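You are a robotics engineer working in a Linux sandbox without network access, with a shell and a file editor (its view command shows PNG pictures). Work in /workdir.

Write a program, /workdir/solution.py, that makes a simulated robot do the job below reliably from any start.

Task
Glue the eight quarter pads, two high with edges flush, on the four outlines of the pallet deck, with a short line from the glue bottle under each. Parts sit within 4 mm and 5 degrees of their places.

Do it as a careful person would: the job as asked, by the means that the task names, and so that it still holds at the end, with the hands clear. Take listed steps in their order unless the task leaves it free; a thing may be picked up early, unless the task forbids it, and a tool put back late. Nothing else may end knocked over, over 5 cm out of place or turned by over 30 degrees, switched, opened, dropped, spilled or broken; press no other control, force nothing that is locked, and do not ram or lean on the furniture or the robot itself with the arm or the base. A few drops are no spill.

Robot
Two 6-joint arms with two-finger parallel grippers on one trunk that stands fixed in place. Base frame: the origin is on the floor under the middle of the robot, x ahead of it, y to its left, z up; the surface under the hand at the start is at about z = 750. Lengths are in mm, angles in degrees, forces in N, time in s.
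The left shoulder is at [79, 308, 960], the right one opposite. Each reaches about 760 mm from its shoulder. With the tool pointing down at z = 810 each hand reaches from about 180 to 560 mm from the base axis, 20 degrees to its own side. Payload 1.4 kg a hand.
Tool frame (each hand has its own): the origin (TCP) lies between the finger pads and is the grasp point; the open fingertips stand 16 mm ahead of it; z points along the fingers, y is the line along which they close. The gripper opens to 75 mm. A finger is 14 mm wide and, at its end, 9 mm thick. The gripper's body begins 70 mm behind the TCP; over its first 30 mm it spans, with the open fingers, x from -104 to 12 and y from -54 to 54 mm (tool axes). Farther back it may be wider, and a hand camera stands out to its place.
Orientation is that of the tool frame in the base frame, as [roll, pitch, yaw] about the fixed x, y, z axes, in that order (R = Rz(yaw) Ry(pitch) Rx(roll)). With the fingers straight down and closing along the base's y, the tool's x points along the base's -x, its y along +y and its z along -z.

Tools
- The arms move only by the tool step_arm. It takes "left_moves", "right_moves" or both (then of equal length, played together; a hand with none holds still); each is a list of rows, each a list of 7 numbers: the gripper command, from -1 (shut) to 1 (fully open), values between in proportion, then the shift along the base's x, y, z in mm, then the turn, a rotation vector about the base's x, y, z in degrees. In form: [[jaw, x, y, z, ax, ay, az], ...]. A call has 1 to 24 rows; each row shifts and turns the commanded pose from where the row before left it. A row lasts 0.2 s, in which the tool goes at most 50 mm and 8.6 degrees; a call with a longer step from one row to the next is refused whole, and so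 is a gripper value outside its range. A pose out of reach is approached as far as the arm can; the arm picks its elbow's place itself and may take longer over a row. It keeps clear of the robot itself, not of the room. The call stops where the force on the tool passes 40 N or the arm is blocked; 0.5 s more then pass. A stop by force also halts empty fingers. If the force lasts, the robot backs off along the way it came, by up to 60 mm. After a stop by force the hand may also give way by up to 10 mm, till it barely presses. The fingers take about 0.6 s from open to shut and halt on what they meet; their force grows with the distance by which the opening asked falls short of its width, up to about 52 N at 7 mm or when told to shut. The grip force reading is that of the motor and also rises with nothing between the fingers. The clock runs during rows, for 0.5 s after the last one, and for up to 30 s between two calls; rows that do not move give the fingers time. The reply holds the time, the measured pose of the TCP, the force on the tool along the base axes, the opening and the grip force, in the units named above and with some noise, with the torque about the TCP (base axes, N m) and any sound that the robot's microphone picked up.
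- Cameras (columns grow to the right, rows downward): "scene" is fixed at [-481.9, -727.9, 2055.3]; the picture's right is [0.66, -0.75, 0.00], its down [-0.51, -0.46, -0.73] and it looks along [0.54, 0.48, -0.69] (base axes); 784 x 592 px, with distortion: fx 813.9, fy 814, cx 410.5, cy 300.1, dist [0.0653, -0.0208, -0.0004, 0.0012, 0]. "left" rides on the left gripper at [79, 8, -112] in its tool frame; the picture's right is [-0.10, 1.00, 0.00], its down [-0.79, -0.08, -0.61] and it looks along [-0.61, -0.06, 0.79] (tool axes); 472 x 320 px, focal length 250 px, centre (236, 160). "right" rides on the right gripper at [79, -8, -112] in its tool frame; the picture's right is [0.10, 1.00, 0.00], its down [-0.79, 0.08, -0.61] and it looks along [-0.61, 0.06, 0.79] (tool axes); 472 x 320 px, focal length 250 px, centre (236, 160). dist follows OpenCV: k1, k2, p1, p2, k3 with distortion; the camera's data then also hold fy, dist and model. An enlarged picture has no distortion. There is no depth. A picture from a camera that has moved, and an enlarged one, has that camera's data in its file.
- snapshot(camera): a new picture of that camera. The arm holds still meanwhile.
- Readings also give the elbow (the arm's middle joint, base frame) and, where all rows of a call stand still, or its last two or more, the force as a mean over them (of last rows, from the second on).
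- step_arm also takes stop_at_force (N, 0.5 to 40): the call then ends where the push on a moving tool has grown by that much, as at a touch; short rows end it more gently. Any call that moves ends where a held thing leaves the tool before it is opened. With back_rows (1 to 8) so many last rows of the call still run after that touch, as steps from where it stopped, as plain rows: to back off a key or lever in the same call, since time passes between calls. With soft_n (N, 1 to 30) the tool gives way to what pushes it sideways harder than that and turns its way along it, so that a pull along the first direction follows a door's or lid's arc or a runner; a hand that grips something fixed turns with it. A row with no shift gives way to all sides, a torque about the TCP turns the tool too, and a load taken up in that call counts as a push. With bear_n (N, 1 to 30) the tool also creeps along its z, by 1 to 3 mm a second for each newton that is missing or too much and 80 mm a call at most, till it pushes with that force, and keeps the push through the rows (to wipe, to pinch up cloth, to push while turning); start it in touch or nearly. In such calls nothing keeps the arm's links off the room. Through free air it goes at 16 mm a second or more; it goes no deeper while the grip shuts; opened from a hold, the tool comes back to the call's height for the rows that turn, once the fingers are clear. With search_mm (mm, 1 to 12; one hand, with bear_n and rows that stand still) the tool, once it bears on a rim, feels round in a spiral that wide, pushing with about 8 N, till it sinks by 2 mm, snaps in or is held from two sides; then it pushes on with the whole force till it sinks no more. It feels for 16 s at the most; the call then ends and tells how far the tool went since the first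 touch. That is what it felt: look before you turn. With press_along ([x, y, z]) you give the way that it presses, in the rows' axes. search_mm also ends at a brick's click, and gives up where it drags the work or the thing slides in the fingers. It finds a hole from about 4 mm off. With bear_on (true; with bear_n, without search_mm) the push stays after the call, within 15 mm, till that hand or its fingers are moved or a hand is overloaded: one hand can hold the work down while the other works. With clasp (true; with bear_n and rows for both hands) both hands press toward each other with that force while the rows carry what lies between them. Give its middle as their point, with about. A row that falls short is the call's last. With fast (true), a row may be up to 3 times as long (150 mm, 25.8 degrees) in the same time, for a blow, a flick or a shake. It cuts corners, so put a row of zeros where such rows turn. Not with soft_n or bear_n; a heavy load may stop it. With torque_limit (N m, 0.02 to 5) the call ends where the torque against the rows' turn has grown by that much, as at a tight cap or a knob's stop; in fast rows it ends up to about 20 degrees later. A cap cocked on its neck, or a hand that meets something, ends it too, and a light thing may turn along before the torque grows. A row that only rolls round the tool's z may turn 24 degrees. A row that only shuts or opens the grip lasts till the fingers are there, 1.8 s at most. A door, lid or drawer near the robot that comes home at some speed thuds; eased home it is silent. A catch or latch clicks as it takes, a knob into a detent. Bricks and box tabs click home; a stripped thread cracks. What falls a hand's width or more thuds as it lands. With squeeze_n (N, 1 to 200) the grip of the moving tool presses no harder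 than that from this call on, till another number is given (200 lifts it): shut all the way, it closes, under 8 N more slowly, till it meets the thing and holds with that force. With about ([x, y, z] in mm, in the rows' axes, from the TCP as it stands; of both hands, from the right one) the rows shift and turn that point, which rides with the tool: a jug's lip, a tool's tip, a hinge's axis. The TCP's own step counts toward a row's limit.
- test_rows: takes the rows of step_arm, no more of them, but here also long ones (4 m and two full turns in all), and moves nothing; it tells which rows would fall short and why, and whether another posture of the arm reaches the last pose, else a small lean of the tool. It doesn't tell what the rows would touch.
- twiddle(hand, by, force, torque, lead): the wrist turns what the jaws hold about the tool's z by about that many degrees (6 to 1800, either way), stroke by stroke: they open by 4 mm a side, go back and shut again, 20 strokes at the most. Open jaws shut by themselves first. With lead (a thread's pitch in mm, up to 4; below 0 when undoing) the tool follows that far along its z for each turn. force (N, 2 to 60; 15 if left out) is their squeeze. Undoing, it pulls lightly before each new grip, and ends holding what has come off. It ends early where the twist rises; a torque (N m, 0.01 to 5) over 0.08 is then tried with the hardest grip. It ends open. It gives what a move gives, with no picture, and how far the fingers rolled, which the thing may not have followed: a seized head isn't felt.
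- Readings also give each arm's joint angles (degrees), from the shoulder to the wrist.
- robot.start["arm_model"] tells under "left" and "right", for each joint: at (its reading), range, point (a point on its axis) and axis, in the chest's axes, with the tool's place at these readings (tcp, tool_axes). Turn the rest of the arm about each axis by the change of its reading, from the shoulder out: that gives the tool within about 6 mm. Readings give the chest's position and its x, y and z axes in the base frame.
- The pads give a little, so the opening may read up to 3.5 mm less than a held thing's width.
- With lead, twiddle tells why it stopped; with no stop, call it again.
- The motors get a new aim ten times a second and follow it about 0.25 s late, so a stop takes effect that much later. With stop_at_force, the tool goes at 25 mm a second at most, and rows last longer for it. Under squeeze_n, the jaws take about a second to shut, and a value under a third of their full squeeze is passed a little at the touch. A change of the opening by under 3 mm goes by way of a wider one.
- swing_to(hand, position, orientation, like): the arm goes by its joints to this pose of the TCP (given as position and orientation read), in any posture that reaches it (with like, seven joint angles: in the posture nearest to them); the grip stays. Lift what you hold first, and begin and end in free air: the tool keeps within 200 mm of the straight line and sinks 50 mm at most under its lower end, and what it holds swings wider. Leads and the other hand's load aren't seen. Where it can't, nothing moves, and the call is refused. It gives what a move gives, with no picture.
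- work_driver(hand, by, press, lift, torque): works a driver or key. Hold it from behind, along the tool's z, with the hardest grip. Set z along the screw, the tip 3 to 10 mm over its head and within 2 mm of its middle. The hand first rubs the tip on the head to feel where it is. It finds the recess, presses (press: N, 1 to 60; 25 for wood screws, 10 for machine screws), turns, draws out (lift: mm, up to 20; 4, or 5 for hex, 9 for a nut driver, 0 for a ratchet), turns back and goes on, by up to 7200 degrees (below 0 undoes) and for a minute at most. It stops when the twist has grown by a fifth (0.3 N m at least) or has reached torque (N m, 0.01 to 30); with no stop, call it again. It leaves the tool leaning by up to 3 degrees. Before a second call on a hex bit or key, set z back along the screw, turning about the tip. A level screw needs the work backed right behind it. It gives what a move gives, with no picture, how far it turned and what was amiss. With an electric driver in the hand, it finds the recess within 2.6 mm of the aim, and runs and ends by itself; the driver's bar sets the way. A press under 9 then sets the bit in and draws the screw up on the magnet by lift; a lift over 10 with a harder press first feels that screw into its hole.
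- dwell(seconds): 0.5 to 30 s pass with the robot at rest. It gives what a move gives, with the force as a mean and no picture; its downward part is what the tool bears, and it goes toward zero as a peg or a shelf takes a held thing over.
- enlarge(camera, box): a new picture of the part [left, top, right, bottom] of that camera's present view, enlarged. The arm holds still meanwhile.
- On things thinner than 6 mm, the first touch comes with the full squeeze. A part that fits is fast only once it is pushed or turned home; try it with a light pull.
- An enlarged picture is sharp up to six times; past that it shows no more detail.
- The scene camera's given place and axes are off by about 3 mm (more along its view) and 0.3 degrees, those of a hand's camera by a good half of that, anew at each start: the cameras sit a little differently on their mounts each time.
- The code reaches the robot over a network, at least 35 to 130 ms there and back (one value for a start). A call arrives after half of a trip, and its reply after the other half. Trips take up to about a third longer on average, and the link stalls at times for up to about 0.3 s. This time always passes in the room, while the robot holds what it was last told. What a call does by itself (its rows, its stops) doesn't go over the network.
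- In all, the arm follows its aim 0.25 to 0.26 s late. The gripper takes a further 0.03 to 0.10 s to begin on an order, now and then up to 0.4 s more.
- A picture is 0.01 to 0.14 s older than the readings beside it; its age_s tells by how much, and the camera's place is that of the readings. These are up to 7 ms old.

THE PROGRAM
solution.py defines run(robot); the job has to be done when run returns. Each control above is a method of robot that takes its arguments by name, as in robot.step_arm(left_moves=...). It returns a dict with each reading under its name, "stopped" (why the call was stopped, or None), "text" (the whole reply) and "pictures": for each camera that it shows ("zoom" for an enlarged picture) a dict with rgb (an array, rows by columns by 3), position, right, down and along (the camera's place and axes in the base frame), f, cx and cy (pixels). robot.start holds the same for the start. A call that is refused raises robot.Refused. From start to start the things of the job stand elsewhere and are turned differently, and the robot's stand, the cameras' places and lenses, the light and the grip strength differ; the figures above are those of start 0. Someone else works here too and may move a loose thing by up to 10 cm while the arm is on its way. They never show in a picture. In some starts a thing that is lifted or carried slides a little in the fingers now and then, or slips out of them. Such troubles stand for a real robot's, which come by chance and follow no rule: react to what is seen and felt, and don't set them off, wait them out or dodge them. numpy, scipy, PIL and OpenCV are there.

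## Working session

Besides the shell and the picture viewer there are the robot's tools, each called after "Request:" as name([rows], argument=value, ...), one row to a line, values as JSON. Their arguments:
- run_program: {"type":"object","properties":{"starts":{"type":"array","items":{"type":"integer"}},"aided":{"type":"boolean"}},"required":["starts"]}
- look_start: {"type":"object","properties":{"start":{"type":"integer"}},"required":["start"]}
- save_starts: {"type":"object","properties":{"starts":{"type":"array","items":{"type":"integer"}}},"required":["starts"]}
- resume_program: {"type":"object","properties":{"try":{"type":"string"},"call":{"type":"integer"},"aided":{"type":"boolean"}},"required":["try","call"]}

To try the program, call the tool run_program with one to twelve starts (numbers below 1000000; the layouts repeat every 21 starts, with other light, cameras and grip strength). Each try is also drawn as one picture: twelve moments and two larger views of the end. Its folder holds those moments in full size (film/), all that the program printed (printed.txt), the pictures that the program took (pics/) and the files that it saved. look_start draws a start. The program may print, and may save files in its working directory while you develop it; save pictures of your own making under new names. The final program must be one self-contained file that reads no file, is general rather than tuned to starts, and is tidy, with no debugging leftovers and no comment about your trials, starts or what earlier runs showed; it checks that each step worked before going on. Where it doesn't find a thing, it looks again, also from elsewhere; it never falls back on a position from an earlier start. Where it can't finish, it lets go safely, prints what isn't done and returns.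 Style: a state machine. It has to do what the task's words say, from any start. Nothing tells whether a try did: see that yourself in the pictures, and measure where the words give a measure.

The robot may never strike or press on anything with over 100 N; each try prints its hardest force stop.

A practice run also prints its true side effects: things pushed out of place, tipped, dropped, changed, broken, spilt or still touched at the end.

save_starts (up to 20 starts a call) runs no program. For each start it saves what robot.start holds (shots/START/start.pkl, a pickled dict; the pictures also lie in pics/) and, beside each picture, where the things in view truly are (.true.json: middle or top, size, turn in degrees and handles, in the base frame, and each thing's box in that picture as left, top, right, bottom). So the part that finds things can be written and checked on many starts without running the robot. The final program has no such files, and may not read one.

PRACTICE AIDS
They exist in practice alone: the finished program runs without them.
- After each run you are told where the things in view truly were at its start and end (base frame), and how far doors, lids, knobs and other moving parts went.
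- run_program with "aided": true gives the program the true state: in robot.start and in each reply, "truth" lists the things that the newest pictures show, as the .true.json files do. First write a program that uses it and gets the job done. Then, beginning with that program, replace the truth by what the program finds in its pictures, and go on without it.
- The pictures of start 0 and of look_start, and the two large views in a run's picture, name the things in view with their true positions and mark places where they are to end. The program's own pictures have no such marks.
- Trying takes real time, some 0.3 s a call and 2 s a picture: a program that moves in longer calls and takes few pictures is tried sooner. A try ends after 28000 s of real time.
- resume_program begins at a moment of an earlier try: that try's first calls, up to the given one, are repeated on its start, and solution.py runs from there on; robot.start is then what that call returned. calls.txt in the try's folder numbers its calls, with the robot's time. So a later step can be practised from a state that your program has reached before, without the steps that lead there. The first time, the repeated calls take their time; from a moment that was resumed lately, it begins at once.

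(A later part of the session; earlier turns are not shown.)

```bash
cd /workdir; head -c 28000 src/50_job*
```

```text
# --------------------------------------------------------------------------------------- the job

WET = 210.0          # seconds for which a line of glue is trusted to be wet
GRABS = 4.0          # seconds on the glue after which a pad can't be lifted off again
SETTING = 6.0        # seconds for which a laid pad is held still
GLUE_PRESS, GLUE_SPEED = 6.0, 2.2
LOW_HOVER, LAST_HOVER = 9.0, 3.5
LOOKOUTS = ((-290, -30), (-290, 190), (-70, 210), (290, 200), (290, -30))    # in the deck's frame
MOST_STEPS, MOST_TROUBLES, MOST_SURVEYS, MOST_SEARCHES, MOST_TOUCHES, MOST_HAULS = 300, 15, 3, 3, 6, 4
LEVEL_PART = np.array([1, 1, 0, 0, 0, 1])     # of a twist


@dataclass
class Landing:
    """A pad on its way down to its place."""
    goal: np.ndarray     # in the deck's frame
    deck: np.ndarray     # as last seen from over the place
    bias: np.ndarray     # what is added to the goal, for the way the pad drifts as it comes down
    error: np.ndarray = None
    touches: int = 0
    down: bool = False   # whether it may rest on the glue


class Job:
    """The state machine. Each state is a method that returns the next state, or None at the end."""

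    def __init__(self, robot):
        self.arms = [Arm(robot, "left"), Arm(robot, "right")]
        self.arm = self.arms[0]      # the one at work
        self.bench = None
        self.calibrated = False
        self.deck_in_doubt = False
        self.sightings = []
        self.postures = {}           # while calibrating: the joint angles each arm has looked from
        self.task = None             # the Move, Pull or Gluing under way
        self.gluing = None           # the last Gluing
        self.landing = None
        self.fallen = []             # where a pad was lost, once for each try left to get it back
        self.lookouts_used = []
        self.surveys = self.hauls = 0
        self.state = self.find_deck

    def run(self):
        troubles = 0
        for _ in range(MOST_STEPS):
            try:
                self.state = self.state()
            except Trouble as trouble:
                print(f"{self.state.__name__}: {trouble}")
                self.arm.mishaps.append(self.arm.pose)
                troubles += 1
                self.state = self.recover if troubles < MOST_TROUBLES else None
            if self.state is None:
                break
        self.withdraw()

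    # -- helpers

    @property
    def now(self):
        return max(arm.reply["time_s"] for arm in self.arms)

    def park(self, arm):
        if norm(arm.pose[:3, 3] - arm.rest[:3, 3]) > 40:
            arm.travel(arm.rest, self.bench.airways())

    def use(self, arm):
        """Put an arm to work, with the other one out of its way."""
        for other in self.arms:
            if other is not arm:
                self.park(other)
        self.arm = arm
        return arm

    def look_at(self, target, arms=None, spans=(270, 330, 400, 480), tilts=LOOK_TILTS, afresh=False):
        """A picture of a place by the handiest arm; `afresh`, from where none was taken yet."""
        choices = []
        for arm in arms or [arm for arm in self.bench.arms if not arm.holding]:
            poses, joints, cost = self.bench.viewpoints(arm, target, spans, tilts)
            cost = cost + 0.06 * norm(joints - arm.q, axis=1) + 8 * (arm is not self.arm)
            for used in self.lookouts_used if afresh else ():
                cost += 40 * np.exp(-norm(step_between(poses, used[None]) * [1, 1, 1, 2, 2, 2], axis=1) / 90)
            choices += [(c, arm, pose) for c, pose in zip(cost, poses)]
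        if not choices:
            raise Trouble("no place to look from")
        _, arm, pose = min(choices, key=lambda choice: choice[0])
        self.lookouts_used.append(pose)
        self.use(arm).travel(pose, self.bench.airways())
        return arm.look()

    def add_sighting(self, view, guesses):
        """Calibrate with one more picture of the bare deck; returns whether the picture shows it."""
        for guess in guesses:
            fit = fit_deck(view, guess)
            if fit:
                deck = self.bench.deck if self.sightings else levelled(fit.pose, DECK_TOP)
                seen = inv(view.camera) @ fit.pose
                self.sightings.append(Sighting(self.arm, view.reading, self.arm.rising, seen, inv(fit.information)))
                self.bench.deck = calibrate(self.arms, self.sightings, deck)
                return True
        return False

    def gauge_bottle(self):
        """Measure how the bottle sits in the fingers; returns whether that is still a good hold."""
        arm = self.arm
        view = arm.look_at_hold()
        fit = fit_held_bottle(view, view.tool @ arm.in_hand)
        if fit:
            arm.in_hand = inv(view.tool) @ fit.pose
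        slid = step_between(self.gluing.grip, inv(arm.in_hand))
        return bool(fit) and norm(slid[:3]) < 14 and norm(slid[3:]) < 8

    def held_shape(self, view):
        return shape_of(Solid(view.tool @ self.arm.in_hand, PAD + 1))

    def aim(self):
        """The tool's pose that lays the held pad on its place."""
        return self.arm.tool_for(self.landing.deck @ self.landing.goal @ twist(self.landing.bias))

    def sight_landing(self, *doubts):
        """Measure how far the held pad is from its place; returns whether the deck could be made out."""
        arm, landing = self.arm, self.landing
        view = arm.look_at_hold()
        pad = follow_slide(view, view.tool @ arm.in_hand)
        arm.in_hand = inv(view.tool) @ pad
        deck = self.bench.sight(view, self.task.spot, landing.deck, [self.held_shape(view)], doubts)
        if deck is not None:
            landing.deck = deck
        landing.error = untwist(inv(landing.deck @ landing.goal) @ pad)
        return deck is not None

    def pad_is_down(self):
        """Whether the held pad may rest on the glue, where lifting it would take the deck along."""
        if not self.landing.down and self.arm.pose[Z, 3] < self.aim()[Z, 3] + 35:
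            self.sight_landing(KNOWN, LEVEL)
            self.landing.down = self.landing.error[Z] < 2
        return self.landing.down

    def is_wet(self, spot):
        return self.now - spot.glued_at < WET

    # -- states: getting to know the bench

    def find_deck(self):
        """Look round, and take a second look at whatever might be the deck."""
        self.sightings, self.postures = [], {}
        for bearing in (15.0, 50.0, -20.0, -55.0):
            guesses = [turn(Z, bearing) @ flat(440.0, 0.0, DECK_TOP, -90.0)]
            for _ in range(2):
                if guesses:
                    self.bench = Bench(guesses[0], self.arms)
                    view = self.look_at(guesses[0], spans=(360, 400, 450), afresh=True)
                    guesses = deck_candidates(view)
                    if self.add_sighting(view, guesses):
                        self.bench = Bench(self.bench.deck, [arm for arm in self.arms if apart(arm.motors.stand, self.bench.deck) < 670])
                        return self.calibrate
        print("The pallet deck is nowhere to be seen.")
        return None

    def calibrate(self):
        bench = self.bench
        for arm in sorted(bench.arms, key=lambda arm: arm is not self.arm):
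            poses, joints, _ = bench.viewpoints(arm, bench.deck, (310, 350, 400))
            tried = self.postures.setdefault(arm, [arm.q])
            while len(poses) and sum(s.arm is arm for s in self.sightings) < 7 and len(tried) < 12:
                best = np.min([norm((joints - q) * [1, 1, 1, 1, 1, 0.5], axis=1) for q in tried], 0).argmax()
                tried.append(joints[best])
                self.use(arm).travel(poses[best], self.bench.airways())
                view = arm.look()
                self.add_sighting(view, [bench.deck, *deck_candidates(view)[:1]])
        arms = [arm for arm in bench.arms if sum(s.arm is arm for s in self.sightings) >= 3]
        if not arms:
            self.sightings = []
            raise Trouble("the deck was seen too seldom")
        self.bench, self.calibrated = Bench(bench.deck, arms), True
        return self.survey

    def survey(self):
        bench = self.bench
        self.surveys += 1
        targets = [bench.frame @ shift(x, y, 2 * PAD[Z]) for x, y in LOOKOUTS]
        if bench.bottle is None:
            targets.insert(0, bench.frame @ shift(0.0, 130.0, 100.0))
        while targets and not self.all_found():
            view = self.look_at(targets.pop(0), spans=(330, 400, 480), afresh=self.surveys > 1)
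            if bench.bottle is None:
                fit = find_bottle(view, bench.frame)
                bench.bottle = fit and shift(*fit.pose[:2, 3], HOLDER_FLOOR)
            bench.note(view)
            targets.sort(key=lambda target: apart(target, self.arm.pose))
        for pad in [pad for pad in bench.loose if pad not in bench.sure_pads()]:
            bench.note(self.look_at(raised(pad.pose, PAD[Z]), afresh=True))
        bench.loose = bench.sure_pads()
        return self.plan

    def all_found(self):
        return self.bench.bottle is not None and len(self.bench.sure_pads()) >= len(self.bench.openings())

    # -- states: choosing what to do

    def plan(self):
        bench = self.bench
        if self.deck_in_doubt:
            return self.locate_deck
        if self.fallen:
            return self.seek_pad
        wet = sorted(filter(self.is_wet, bench.spots), key=lambda spot: spot.glued_at)
        self.task = bench.next_task(wet) if bench.openings() else None
        if self.all_found():
            self.surveys = 0
        elif self.surveys < MOST_SURVEYS and not (isinstance(self.task, Move) and self.task.spot):
            return self.survey
        if isinstance(self.task, Haul) and self.hauls == MOST_HAULS:
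            return None
        if bench.bearer and not self.task:
            self.use(bench.bearer)
            return self.return_bottle
        return {Move: self.pick, Pull: self.pull, Gluing: self.take_bottle, Haul: self.haul_deck}.get(type(self.task))

    # -- states: the pads

    def pull(self):
        bench, pad = self.bench, self.task.pad
        planned = pad.pose
        bench.note(self.look_at(raised(pad.pose, PAD[Z]), [self.task.arm]))
        if pad not in bench.loose or apart(pad.pose, planned) > 12:
            return self.plan
        arm, before = self.use(self.task.arm), nearer_end(pad.pose, planned)
        start = before @ inv(planned) @ self.task.start
        pad.tried += (start,)
        arm.jaw = 0.0
        arm.travel(raised(start, 30.0), self.bench.airways())
        arm.settle(raised(start, 30.0), 2.0)
        fit = fit_pad(arm.look(), before, (8, 8, 4, 0.3, 0.3, 5), (20, 12, 8, 5, 3, 2.5), least=28)
        if fit and apart(fit.pose, before) < 20:
            start = shift(*(fit.pose @ inv(before) @ start - start)[:3, 3]) @ start
            arm.line(raised(start, 26.0), speed=8.0)
            arm.settle(raised(start, 26.0), 2.0)
        end = self.task.end @ inv(self.task.start) @ start
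        press = dict(push=(0, 0, -self.task.force), at=(0, 0, FINGERTIP))
        arm.line(start, speed=8.0, **press)
        arm.line(end, speed=6.0, **press)
        arm.line(raised(arm.pose, 40.0))
        arm.jaw = OPEN
        pad.pose, pad.seen_from = shift(*self.task.way * self.task.length) @ before, np.inf
        bench.note(self.look_at(raised(pad.pose, PAD[Z]), [arm]))
        if apart(pad.pose, before) > 4:
            pad.tried = ()
        return self.plan

    def pick(self):
        bench, move = self.bench, self.task
        arm, pad, start = self.use(move.arm), move.pad, move.start
        arm.jaw = (LAYING if move.spot else FETCHING).opening
        arm.travel(raised(start @ move.grip, PICK_HOVER), self.bench.airways())
        view = arm.look()
        fit = fit_pad(view, start, reaches=(20, 12, 8, 5, 3, 2.5))
        bench.note(view)
        if not fit:
            pad.hits, pad.seen_from, pad.tried = 0, np.inf, (*pad.tried, start @ move.grip)
            return self.plan
        if apart(fit.pose, start) > 15:
            return self.plan
        if pad not in bench.loose:
            bench.loose.append(pad)
        pad.pose = start = levelled(fit.pose, fit.pose[Z, 3])
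        goal = start @ move.grip
        pad.tried += (goal,)
        if not np.isfinite(arm.effort(goal[None], arm.jaw - 4, bench.solids(but=pad))[0]):
            return self.plan
        arm.approach(goal)
        if pad_has_gone(arm.look(), start):
            arm.line(raised(goal, PICK_HOVER))
            return self.plan
        arm.descend(goal)
        arm.take_hold("pad", start, 2.5 if move.spot else 15.0)
        bench.loose.remove(pad)
        arm.line(raised(goal, PICK_HOVER))
        return self.gauge_pad if move.spot else self.set_down

    def gauge_pad(self):
        """Measure how the pad sits in the fingers; its edges show best over the bare bench."""
        arm = self.arm
        hover = raised(arm.taken_from @ self.task.grip, PICK_HOVER)
        if apart(arm.pose, hover) > 20:
            arm.travel(hover, self.bench.airways())
        arm.centre_hold()
        view = arm.look_at_hold()
        fit = fit_held_pad(view, view.tool @ arm.in_hand)
        if not fit:
            raise Trouble("can't make out the pad in the fingers")
        arm.in_hand = inv(view.tool) @ fit.pose
        return self.bring_pad

    def set_down(self):
        arm, bench, goal = self.arm, self.bench, self.task.goal
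        arm.travel(raised(arm.tool_for(goal), PICK_HOVER), self.bench.airways())
        view = arm.look_at_hold()
        bench.note(view, [self.held_shape(view)])
        if distance(apply(goal, rim(PAD, 20.0)[0]), bench.solids()).min() < 6:
            raise Trouble("the place for the pad is taken")
        arm.line(raised(arm.tool_for(goal), LOW_HOVER))
        arm.line(raised(arm.tool_for(goal), -1.0), speed=5.0, push=(0, 0, -1))
        pad = Loose(levelled(arm.pose @ arm.in_hand, goal[Z, 3]), 400.0, 2)
        arm.let_go(OPEN)
        bench.loose.append(pad)
        arm.line(raised(arm.pose, PICK_HOVER))
        bench.note(arm.look())
        return self.plan

    def bring_pad(self):
        """Carry the pad to just above its place, which on another pad is halfway to that one's edges."""
        arm, spot, goal = self.arm, self.task.spot, self.task.goal
        if spot.pads:
            goal = goal @ twist(0.5 * LEVEL_PART * untwist(inv(goal) @ nearer_end(spot.pads[-1], goal)))
        self.landing = Landing(goal, self.bench.deck, np.zeros(6))
        arm.travel(raised(self.aim(), LAY_HOVER), self.bench.airways())
        if not self.sight_landing(LEVEL, ROUGH):
            arm.line(raised(self.aim(), LAY_HOVER + 25))
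            if not self.sight_landing(LEVEL, ROUGH):
                self.deck_in_doubt = True
                raise Trouble("the deck isn't where it was")
        arm.line(arm.above(self.aim(), LOW_HOVER), speed=12.0)
        self.sight_landing(KNOWN, LEVEL)
        arm.line_up(self.aim(), LOW_HOVER, 1.2)
        return self.lower_pad

    def lower_pad(self):
        """Touch the pad down; if it is off its place, lift it again before the glue grabs."""
        arm, landing, spot = self.arm, self.landing, self.task.spot
        arm.line_up(self.aim(), LAST_HOVER, 0.8)
        self.sight_landing(KNOWN, LEVEL)
        arm.line_up(self.aim(), LAST_HOVER, 0.5)
        began, landing.down = self.now, True
        arm.touch_down(self.aim())
        self.sight_landing(KNOWN, LEVEL)
        misfit = max(apart(landing.goal @ twist(landing.error), place) for place in [spot.place, *spot.pads])
        good = misfit < 1.8 + 0.3 * landing.touches and abs(landing.error[5]) < 2.5
        landing.touches += 1
        if good or landing.touches == MOST_TOUCHES or self.now - began > GRABS:
            return self.fix_pad
        arm.lift_off(LAST_HOVER + 2)
        landing.down = False
        landing.bias -= 0.3 * landing.error * LEVEL_PART
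        return self.lower_pad

    def fix_pad(self):
        arm, landing = self.arm, self.landing
        arm.wait(2.0)
        arm.press(2.0)
        arm.wait(SETTING)
        self.task.spot.add(landing.goal @ twist(landing.error * LEVEL_PART))
        self.landing = None
        arm.let_go(LAYING.opening)
        arm.line(raised(arm.pose, PICK_HOVER))
        return self.check_pad

    def check_pad(self):
        """See that the pad has stayed where it was laid."""
        bench, spot = self.bench, self.task.spot
        for attempt in range(3):
            view = self.look_at(bench.deck @ spot.surface(), tilts=LOOK_TILTS[1:], afresh=True) if attempt else self.arm.look()
            deck = bench.sight(view, spot, bench.deck)
            if deck is not None and pad_lies_at(view, deck @ spot.pads[-1], bench.clear_above(view, len(spot.pads))):
                return self.plan
        if (glue_on(view, bench.deck @ spot.surface(len(spot.pads) - 1)) > 1).sum() >= 30:
            spot.pads.pop()
        self.deck_in_doubt = deck is None
        raise Trouble("the pad isn't to be seen where it was laid")

    def seek_pad(self):
        """Look for a pad that has slipped out of the fingers. It may lie on the deck, or lean on something."""
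        bench, near = self.bench, levelled(self.fallen.pop(), DECK_TOP)
        views = [self.look_at(near, afresh=True) for _ in range(3)]
        pose = find_fallen_pad(views, near, bench.supports())
        if pose is None:
            return self.plan
        for spot in [spot for spot in bench.spots if spot.strokes]:
            line = apply(bench.deck @ spot.surface(), np.linspace((-LINE / 2, 0, 0), (LINE / 2, 0, 0), 7))
            if (distance(line, [Solid(pose, PAD)]) < 3).sum() > 1:
                return self.keep_stuck_pad(spot, pose)
        if pose[Z, 3] < TABLE + PAD[Z] + 4:
            self.fallen = []
            bench.loose.append(Loose(levelled(pose, TABLE + PAD[Z]), 400.0, 2))
            return self.plan
        self.task = bench.rescue(pose)
        if not self.task:
            print("A pad has fallen where no hand can get at it.")
        return self.task and self.take_up_pad

    def keep_stuck_pad(self, spot, pose):
        """A pad that has fallen on glue can't be moved any more; it counts as laid if it is near its place."""
        place = raised(spot.surface(), PAD[Z])
        error = untwist(inv(place) @ nearer_end(inv(self.bench.deck) @ pose, place))
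        print(f"A pad has fallen on the glue and sticks {norm(error[:2]):.0f} mm and {abs(error[5]):.0f} degrees off its place.")
        if norm(error[:2]) > 8 or norm(error[3:]) > 14:
            return None
        spot.add(place @ twist(error * LEVEL_PART))
        self.task, self.fallen = self.task._replace(spot=spot), []
        return self.check_pad

    def take_up_pad(self):
        move = self.task
        arm, goal = self.use(move.arm), move.start @ move.grip
        over = move.start @ raised(move.grip, 40.0)
        arm.jaw = OPEN
        arm.travel(over, self.bench.airways() + [Solid(move.start, PAD)])
        arm.settle(over, 2.0)
        arm.descend(goal)
        arm.take_hold("pad", move.start, 15.0)
        arm.line(raised(goal, PICK_HOVER))
        self.fallen = []
        return self.set_down

    # -- states: the deck

    def haul_deck(self):
        """Lift the deck's far edge over the jig's stops, and draw the deck out from under the shelf."""
        bench, haul = self.bench, self.task
        arm = self.use(haul.arm)
        self.hauls += 1
        arm.jaw = LAYING.opening
        arm.travel(raised(bench.deck @ haul.grip, PICK_HOVER), bench.airways())
        deck = bench.sight(arm.look(), haul.spot, bench.deck)
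        if deck is None:
            return self.locate_deck
        arm.approach(deck @ haul.grip)
        arm.descend(deck @ haul.grip)
        arm.take_hold("deck", bench.deck)
        for pose in (bench.deck, haul.goal):
            arm.line(arm.tool_for(propped(pose, PROPPED + 3.0, 3.0)), speed=5.0)
            arm.settle(arm.tool_for(propped(pose, PROPPED + 3.0, 3.0)), 1.5)
        aim = goal = arm.tool_for(haul.goal)
        for _ in range(4):
            arm.line(aim, speed=3.0, push=(0, 0, -LOADS["deck"].weight))
            if apart(arm.pose, goal) < 3:
                break
            aim = shift(*np.clip(step_between(arm.pose, goal)[:2], -4, 4)) @ aim
        return self.locate_deck

    def locate_deck(self):
        """Let go of the deck and see where it lies."""
        arm, bench = self.arm, self.bench
        if arm.holding:
            bench.deck = arm.pose @ arm.in_hand
            arm.let_go(LAYING.opening)
            arm.line(raised(arm.pose, PICK_HOVER))
        seen, home = 0, levelled(bench.frame, DECK_TOP)
        goal = self.task.goal if isinstance(self.task, Haul) else bench.deck
        on_the_way = home @ twist(np.linspace(0, 1, 6)[:, None] * untwist(inv(home) @ goal))
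        for _ in range(8):
            view = self.look_at(bench.deck, afresh=True)
            seen += bench.find_deck_again(view, *(([bench.deck], ROUGH) if seen else ([bench.deck, *on_the_way], LOST)))
            if seen == 3:
                self.deck_in_doubt = False
                return self.plan
        print("The deck can't be made out any more.")
        return None

    # -- states: the glue

    def take_bottle(self):
        bench, plan = self.bench, self.task
        self.gluing = plan
        arm, standoff = self.use(plan.arm), plan.grip @ shift(z=-BOTTLE_STANDOFF)
        arm.jaw = OPEN
        arm.travel(plan.take @ standoff, self.bench.airways())
        fit = fit_bottle(arm.look(), plan.take, reaches=(20, 12, 8, 5, 3, 2.5), share=0.6)
        if not fit:
            bench.bottle = None
            raise Trouble("the bottle isn't where it was")
        take = flat(*fit.pose[:2, 3], HOLDER_FLOOR, heading(plan.take[:3, X]))
        bench.bottle = take
        arm.line(take @ standoff, take @ plan.grip, speed=14.0)
        arm.settle(take @ plan.grip, 2.0)
        arm.take_hold("bottle", take)
        arm.line(raised(arm.pose, BOTTLE_HOVER), speed=10.0)
        if not self.gauge_bottle():
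            raise Trouble("the bottle doesn't sit right in the fingers")
        return self.draw_lines if plan.strokes else self.plan

    def draw_lines(self):
        arm, plan = self.arm, self.task

        def tool(tip, height):
            pose = raised(tip, height) @ plan.grip
            return shift(*(raised(tip, height) - pose @ arm.in_hand)[:3, 3]) @ pose

        for spot, start, end in plan.strokes:
            arm.travel(tool(start, GLUE_HOVER), self.bench.airways())
            if not self.gauge_bottle():
                break
            arm.line(tool(start, 5.0), speed=10.0)
            arm.settle(tool(start, 5.0), 1.5)
            press = dict(push=(0, 0, -GLUE_PRESS - min(spot.strokes, 2)), at=arm.in_hand[:3, 3])
            spot.strokes += 1
            spot.drawn_at = self.now
            arm.line(tool(start, -2.0), tool(end, -2.0), speed=GLUE_SPEED, **press)
            arm.line(tool(end, GLUE_HOVER), speed=10.0)
        return self.return_bottle

    def return_bottle(self):
        arm, home = self.arm, self.bench.bottle
        arm.travel(raised(arm.tool_for(home), BOTTLE_HOVER), self.bench.airways())
        self.gauge_bottle()
        arm.settle(raised(arm.tool_for(home), BOTTLE_HOVER), 2.5)
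        for offset in ((0, 0), (0, 6), (0, -6), (6, 0), (-6, 0)):
            goal = shift(*offset) @ arm.tool_for(home)
            arm.line(raised(goal, 40.0), speed=10.0)
            arm.settle(raised(goal, 40.0), 2.0)
            arm.line(goal, speed=7.0, push=(0, 0, -1.5))
            self.gauge_bottle()
            tip = arm.pose @ arm.in_hand
            if abs(tip[Z, 3] - HOLDER_FLOOR + 2) < 9 and apart(tip, home) < 18:
                break
        else:
            raise Trouble("the bottle doesn't go down into its holder")
        arm.let_go(OPEN)
        arm.line(arm.pose @ shift(z=-BOTTLE_STANDOFF), speed=14.0)
        if not fit_bottle(arm.look(), home, (6, 6, 3, 3, 3, 0), (12, 8, 5, 3, 2.5), 0.6):
            self.bench.bottle = None
            raise Trouble("the bottle doesn't stand in its holder")
        return self.inspect_glue

    def inspect_glue(self):
        bench = self.bench
        unchecked = [spot for spot in bench.spots if spot.drawn_at]
        self.deck_in_doubt = bool(unchecked)
        for attempt in range(7):
            if unchecked:
                unchecked.append(unchecked.pop(0))
                view = self.look_at(bench.deck @ unchecked[0].surface(), afresh=attempt > 3)
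                deck = bench.sight(view, unchecked[0], bench.deck)
                self.deck_in_doubt &= deck is None
                for spot in list(unchecked) if deck is not None else ():
                    mask = bench.clear_above(view, len(spot.pads))
                    if view.shows(apply(deck @ spot.surface(), rim((38, 18), 8.0)[0]), mask).all():
                        white = glue_on(view, deck @ spot.surface())
                        if (white - spot.white * (spot.strokes <= 3) > 1).sum() >= 30:
                            spot.glued_at = spot.drawn_at
                        spot.white, spot.drawn_at = white, None
                        unchecked.remove(spot)
        return self.plan

    # -- states: after trouble, and at the end

    def recover(self):
        arm = self.arm
        arm.wait(0.5)
        if arm.holding and arm.opening < 35:
            self.fallen = [arm.pose @ arm.in_hand] * MOST_SEARCHES * (arm.holding == "pad")
            arm.holding = arm.in_hand = None
        if arm.holding == "deck":
            return self.locate_deck
        if self.landing and arm.holding and self.pad_is_down():
            return self.fix_pad
        self.landing = None
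        if not arm.holding:
            arm.grip(max(arm.jaw, LAYING.opening))
        if arm.pose[Z, 3] < 950:
            arm.line(raised(arm.pose, float(np.clip(900 - arm.pose[Z, 3], 10, 60))), speed=10.0)
        if not self.calibrated:
            return self.calibrate if self.sightings else self.find_deck
        if arm.holding == "bottle":
            return self.return_bottle
        if arm.holding == "pad":
            self.task = self.bench.putting_aside(arm, inv(arm.in_hand))
            return self.set_down if self.task else None
        return self.plan

    def withdraw(self):
        """Put back whatever is still held, and take the hands away."""
        for arm in sorted(self.arms, key=lambda arm: arm is not self.arm):
            try:
                if arm.holding in ("pad", "bottle") and not (self.landing and self.landing.down):
                    goal = arm.tool_for(arm.taken_from)
                    self.use(arm).travel(raised(goal, BOTTLE_HOVER), self.bench.airways())
                    arm.line(goal, speed=7.0, push=(0, 0, -1))
                if arm.holding:
                    arm.let_go(OPEN)
                    arm.line(arm.pose @ shift(z=-BOTTLE_STANDOFF), speed=14.0)
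                self.park(arm)
            except Trouble as trouble:
                print(f"withdraw: {trouble}")
        self.arm.wait(15)
        left = len(self.bench.openings())
        print(f"Not done: {left} of the eight pads aren't glued on." if left else "All eight pads are glued on.")
        astray = sum(apart(pad, spot.place) > 4 for spot in self.bench.spots for pad in spot.pads)
        if astray:
            print(f"Not right: {astray} of the pads seem to sit more than 4 mm off.")


def run(robot):
    Job(robot).run()
```

```bash
cd /workdir; tail -c +28001 src/50_job*
```

```text
(no output)
```

```bash
cd /workdir; grep -n "def pick_efforts" -A 12 src/40_plan*; cat dev/ed.py; cat dev/build.sh; cat dev/x_run.py; grep -n "104, 1" dev/util.py; cat dev/t66.py | head -60; tail -5 dev/ends.txt | cut -c1-600
```

```text
291:    def pick_efforts(self, poses, but, layers, grips, bearer=None):
292-        """For each arm, pose of the pad, end and grip, while `bearer` holds the bottle out of the way."""
293-        solids = self.solids(but, layers, with_bottle=not bearer) + [self.jig()]
294-        busy = np.full(poses.shape[:-2] + (len(ENDS), len(grips.poses)), np.inf)
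295-        return np.array([busy if arm is bearer else grip_efforts(arm, poses, grips, PICK_HOVER, solids) for arm in self.arms])
296-
297-    def pick_costs(self, pad, layers, grips, extra=0.0, bearer=None):
298-        """For each arm, end and grip; inf where that is more than is dared."""
299-        costs = self.pick_efforts(pad.pose, pad, layers, grips, bearer) + extra
300-        costs += 25 * likeness(pad.pose @ ENDS[:, None] @ grips.poses, pad.tried)
301-        return np.where(costs < self.daring, costs + 10 * len(pad.tried), np.inf)
302-
303-    def fetch_costs(self, pad, bearer=None):
def sub(path,a,b):
    path='/workdir/'+path;s=open(path).read();assert a in s,(path,a);open(path,'w').write(s.replace(a,b,1))
def between(path,a,b,new):
    "replace from the start of a up to (not including) b"
    path='/workdir/'+path;s=open(path).read();i=s.index(a);j=s.index(b,i+1) if b else len(s);open(path,'w').write(s[:i]+new+s[j:])
B,V,A,P,J=['src/'+n for n in ('10_base.py','20_vision.py','30_arm.py','40_plan.py','50_job.py')]
#!/bin/bash
# build.sh: job.py from the parts; build.sh X.py: solution.py = job + dev wrapper X; build.sh final: pure
cd /workdir; cat src/[0-9]*.py > dev/job.py
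if [ "$1" = final ]; then cp dev/job.py solution.py
elif [ -n "$1" ]; then cat dev/job.py dev/logwrap.py dev/$1 > solution.py; fi
import sys as _sys, time as _time, io as _io
_STATES="find_deck calibrate survey plan pull pick gauge_pad set_down bring_pad lower_pad fix_pad check_pad haul_deck locate_deck take_bottle draw_lines return_bottle inspect_glue recover seek_pad take_up_pad seek_bottle take_up_bottle".split()
_TR=[];_ST={};_OFF=[0]
def _trace(cls,name,show):
    f=getattr(cls,name)
    def g(*a,**k):
        r=f(*a,**k);show(r,*a,**k);return r
    g.__name__=name;setattr(cls,name,g)
def _say(*a): _TR.append(f'{_J.now:6.1f} #{len(_RB.log)-1} '+' '.join(str(x) for x in a))
class _P(_pickle.Pickler):
    def persistent_id(s,o):
        if o is _RB: return 'robot'
        if isinstance(o,type) and globals().get(o.__name__) is o: return o.__name__
        if isinstance(o,dict) and 'pictures' in o and 'text' in o: return None
class _U(_pickle.Unpickler):
    def persistent_load(s,n): return _RB if n=='robot' else globals()[n]
def _dump(job):
    keep=[a.reply for a in job.arms]
    for a in job.arms: a.reply={k:v for k,v in a.reply.items() if k!='pictures'}
    st=job.state;job.state=None;b=_io.BytesIO();_P(b).dump(job);job.state=st
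    for a,r in zip(job.arms,keep): a.reply=r
    return b.getvalue()
def _gn(g):
    y,r,t=Rotation.from_matrix((g@inv(pointing(0)))[:3,:3]).as_euler('ZXY',degrees=True);return f't{-t:.0f} b{-g[0,3]:.0f} r{r:.0f} y{y:.0f}'
def _wrap(name):
    f=getattr(Job,name)
    def g(s):
        t=s.task
        _ST[len(_RB.log)-1]=(name,_dump(s))
        if name!='plan': _say('==',name,s.arm.hand if not t else t.arm.hand, *( [t.start[:2,3].round(),_gn(t.grip),'->',(s.bench.spots.index(t.spot) if t.spot else t.goal[:2,3].round()),round(t.cost)] if name=='pick' else [t.pad.pose[:2,3].round(),t.force,(t.end-t.start)[:3,3].round(),t.length,round(t.cost)] if name=='pull' else []))
        n=len(t.spot.pads) if name=='fix_pad' else 0
        try: r=f(s)
        except Trouble as e: _say('!! trouble',e);raise
        if name=='survey': _say('pads',[(*p.pose[:2,3].round().astype(int).tolist(),p.hits) for p in s.bench.loose],'bottle',s.bench.bottle is not None and s.bench.bottle[:2,3])
        if name=='calibrate': _say('deck',untwist(s.bench.deck),len(s.sightings))
        if name=='pull': _say('pulled',untwist(t.pad.pose).round(),t.pad in s.bench.loose)
        if name=='fix_pad' and len(t.spot.pads)>n: _say('laid',s.bench.spots.index(t.spot),untwist(inv(t.spot.place)@nearer_end(t.spot.pads[-1],t.spot.place)))
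        return r
    g.__name__=name;setattr(Job,name,g)
for _n in [n for n in _STATES if hasattr(Job,n)]: _wrap(_n)
def _hand(r,v,g,*a):
    A=_J.arm;t=_J.task if A.holding=='pad' else _J.gluing
    _say('  hand',r and untwist(inv(v.tool)@r.pose@t.grip),round(A.opening,1),(_LF[0].found,_LF[0].shown))
def _tracef(name,show):
    f=globals()[name]
    def g(*a,**k):
        r=f(*a,**k);show(r,*a);return r
    globals()[name]=g
_tracef('fit_held_pad',_hand);_tracef('fit_held_bottle',_hand)
_trace(Arm,'take_back',lambda r,s,a,b:_say('  short',a,b,re.search(r'\((row.*?);',s.reply['text'])[1]))
def _sight(r,b,view,spot,*a,**k):
    e=''
    if r is not None and _J.arm.holding=='pad': e=untwist(inv(r@_J.task.goal)@view.tool@_J.arm.in_hand)
    _say('  sight',None if r is None else untwist(inv(b.deck@spot.place)@r@spot.place).round(1),_LF[0].found,_LF[0].shown,'err',e)
_LF=[None]
_trace(Bench,'find_deck_again',lambda r,b,*a:_say('  deck',r,untwist(inv(b.frame)@b.deck),_LF[0].found,_LF[0].shown))
_trace(Bench,'sight',_sight)
_tk=track
def track(*a,**k):
    _LF[0]=_tk(*a,**k);return _LF[0]
_fp=fit_pad
def fit_pad(v,g,*a,**k):
    r=_fp(v,g,*a,**k)
    if a and a[0][0] in (8,2): _say('  close',r and untwist(inv(g)@r.pose),_LF[0].found,_LF[0].shown)
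    return r
_go=glue_on
def glue_on(*a):
    r=_go(*a);_say('  glue',(r>1).sum(),r.sum());return r
_hs=follow_slide
def follow_slide(v,p):
    r=_hs(v,p)
    if r is not p: _say('  SLID',untwist(inv(p)@r))
    return r
_lk=Arm.look
_VS={}
def _look(s):
    v=_lk(s);_VS[len(_RB.log)-1]=dict(hand=s.hand,camera=v.camera,tool=v.tool,in_hand=_J.arm.in_hand,holding=_J.arm.holding,opening=s.opening,deck=_J.bench and _J.bench.deck,pads=_J.bench and [list(x.pads) for x in _J.bench.spots],bottle=_J.bench and _J.bench.bottle);return v
Arm.look=_look
def run(robot):
    global _J,_RB
    _RB=Logged(robot)
    if '_RESUME' in globals():
        import base64,zlib
        n,name,blob=_RESUME;_RB.log+=[('skip',{},{})]*n
        _J=_U(_io.BytesIO(zlib.decompress(base64.b64decode(blob)))).load()
        _J.state=getattr(_J,name)
        for o,d in [(_J,dict(landing=None,hauls=0,fallen=[]))]+[(a,dict(adrift=True)) for a in _J.arms]:
            for k,v in d.items(): o.__dict__.setdefault(k,v)
    else: _J=Job(_RB)
    try: (globals().get('main') or Job.run)(_J)
    finally:
        _RB.save();open('trace.txt','w').write('\n'.join(_TR)+'\n');_pickle.dump(_VS,open('views.pkl','wb'));_pickle.dump(_ST,open('states.pkl','wb'));print('cpu',round(_time.process_time()),'time',round(_J.now))
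_sr=search;_SR=[]
def search(*a):
    r=_sr(*a);_SR.append(r);return r
_ffp=find_fallen_pad
def find_fallen_pad(*a):
    _SR.clear();r=_ffp(*a);_say('  fallen',r is not None and untwist(inv(_J.bench.deck)@r).round(),np.round([x[1] for x in _SR],2));return r
_se=Arm.settle
def _settle(s,goal,within):
    try: _se(s,goal,within)
    finally:
        if apart(s.pose,goal)>4: _say('  settle miss',step_between(s.pose,goal)[:3].round(1))
Arm.settle=_settle
_fo=Arm.follow
def _follow(s,path,*a,**k):
    lead=s.lead;ad=s.adrift;_fo(s,path,*a,**k)
    if k.get('free') and not ad and np.abs(path[-1]-s.q+lead).max()>2: _say('  RESYNC',(path[-1]-s.q).round(1),lead.round(1))
Arm.follow=_follow
from util import *
rows=[]
for line in open('ends.txt'):
    run,*n=line.split()
    if len(sys.argv)>1 and run[:3] not in sys.argv[1:]: continue
    T=np.array(n,float).reshape(8,3);ST=states(run);G={}
    for k in sorted(ST):
        if ST[k][0]=='check_pad': J=load_state(ST[k][1]);G[(J.bench.spots.index(J.task.spot),len(J.task.spot.pads)-1)]=(gname(J.task.grip),J.task.spot.pads[-1],J.task.spot.place)
    b=J.bench;M=np.array([G[k][1][:3,3] for k in G]);P=apply(inv(b.deck),T);P=P[norm(P[None]-M[:,None],axis=2).argmin(1)]
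    w=np.array([1 if k[1]==0 else .5 for k in G])[:,None]
    x=least_squares(lambda x:(w*(apply(flat(x[0],x[1],0,x[2]),P)-M)[:,:2]).ravel(),[0,0,0],loss='soft_l1',f_scale=.7).x;P=apply(flat(x[0],x[1],0,x[2]),P)
    for k,p,m in zip(G,P,M): rows.append((run[4:],k,G[k][0],(m-p)[:2],(p-G[k][2][:3,3])[:2]))
for lay in (0,1):
    for nm,f in (('flat',lambda t:-15<t<15),('20',lambda t:t==20),('steep',lambda t:t>20),('neg',lambda t:t<-15)):
        r=[x for x in rows if x[1][1]==lay and f(int(x[2].split('/')[0])) and not x[2].endswith('-20')]
        if r: print(lay,nm,len(r),'meas-true rms',np.sqrt(np.mean([x[3]**2 for x in r],0)),'true rms',np.sqrt(np.mean([x[4]**2 for x in r],0)))
r=[x for x in rows if x[2].endswith('-20')];print('back-20',[(x[2],x[1][1],x[3].round(1).tolist()) for x in r])
for x in sorted(rows,key=lambda x:-norm(x[4]))[:14]: print(x[0],x[1],x[2],'meas-true',x[3].round(1),'true',x[4].round(1))
052_start109 422 396 819 421 397 789 333 309 788 210 434 788 296 520 788 295 521 819 333 309 819 209 434 818
052_start110 354 132 788 354 308 819 478 132 789 355 308 789 353 130 819 478 308 789 478 131 819 478 309 820
052_start111 478 83 788 355 259 819 355 84 788 355 259 789 478 82 819 478 259 788 356 82 818 478 261 819
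052_start112 330 469 801 235 391 791 329 467 830 345 252 822 439 330 830 347 254 791 233 390 821 441 333 800
052_start113 403 -69 788 403 107 819 404 -70 819 402 107 789 526 -68 788 526 107 788 526 -70 819 527 107 819
```

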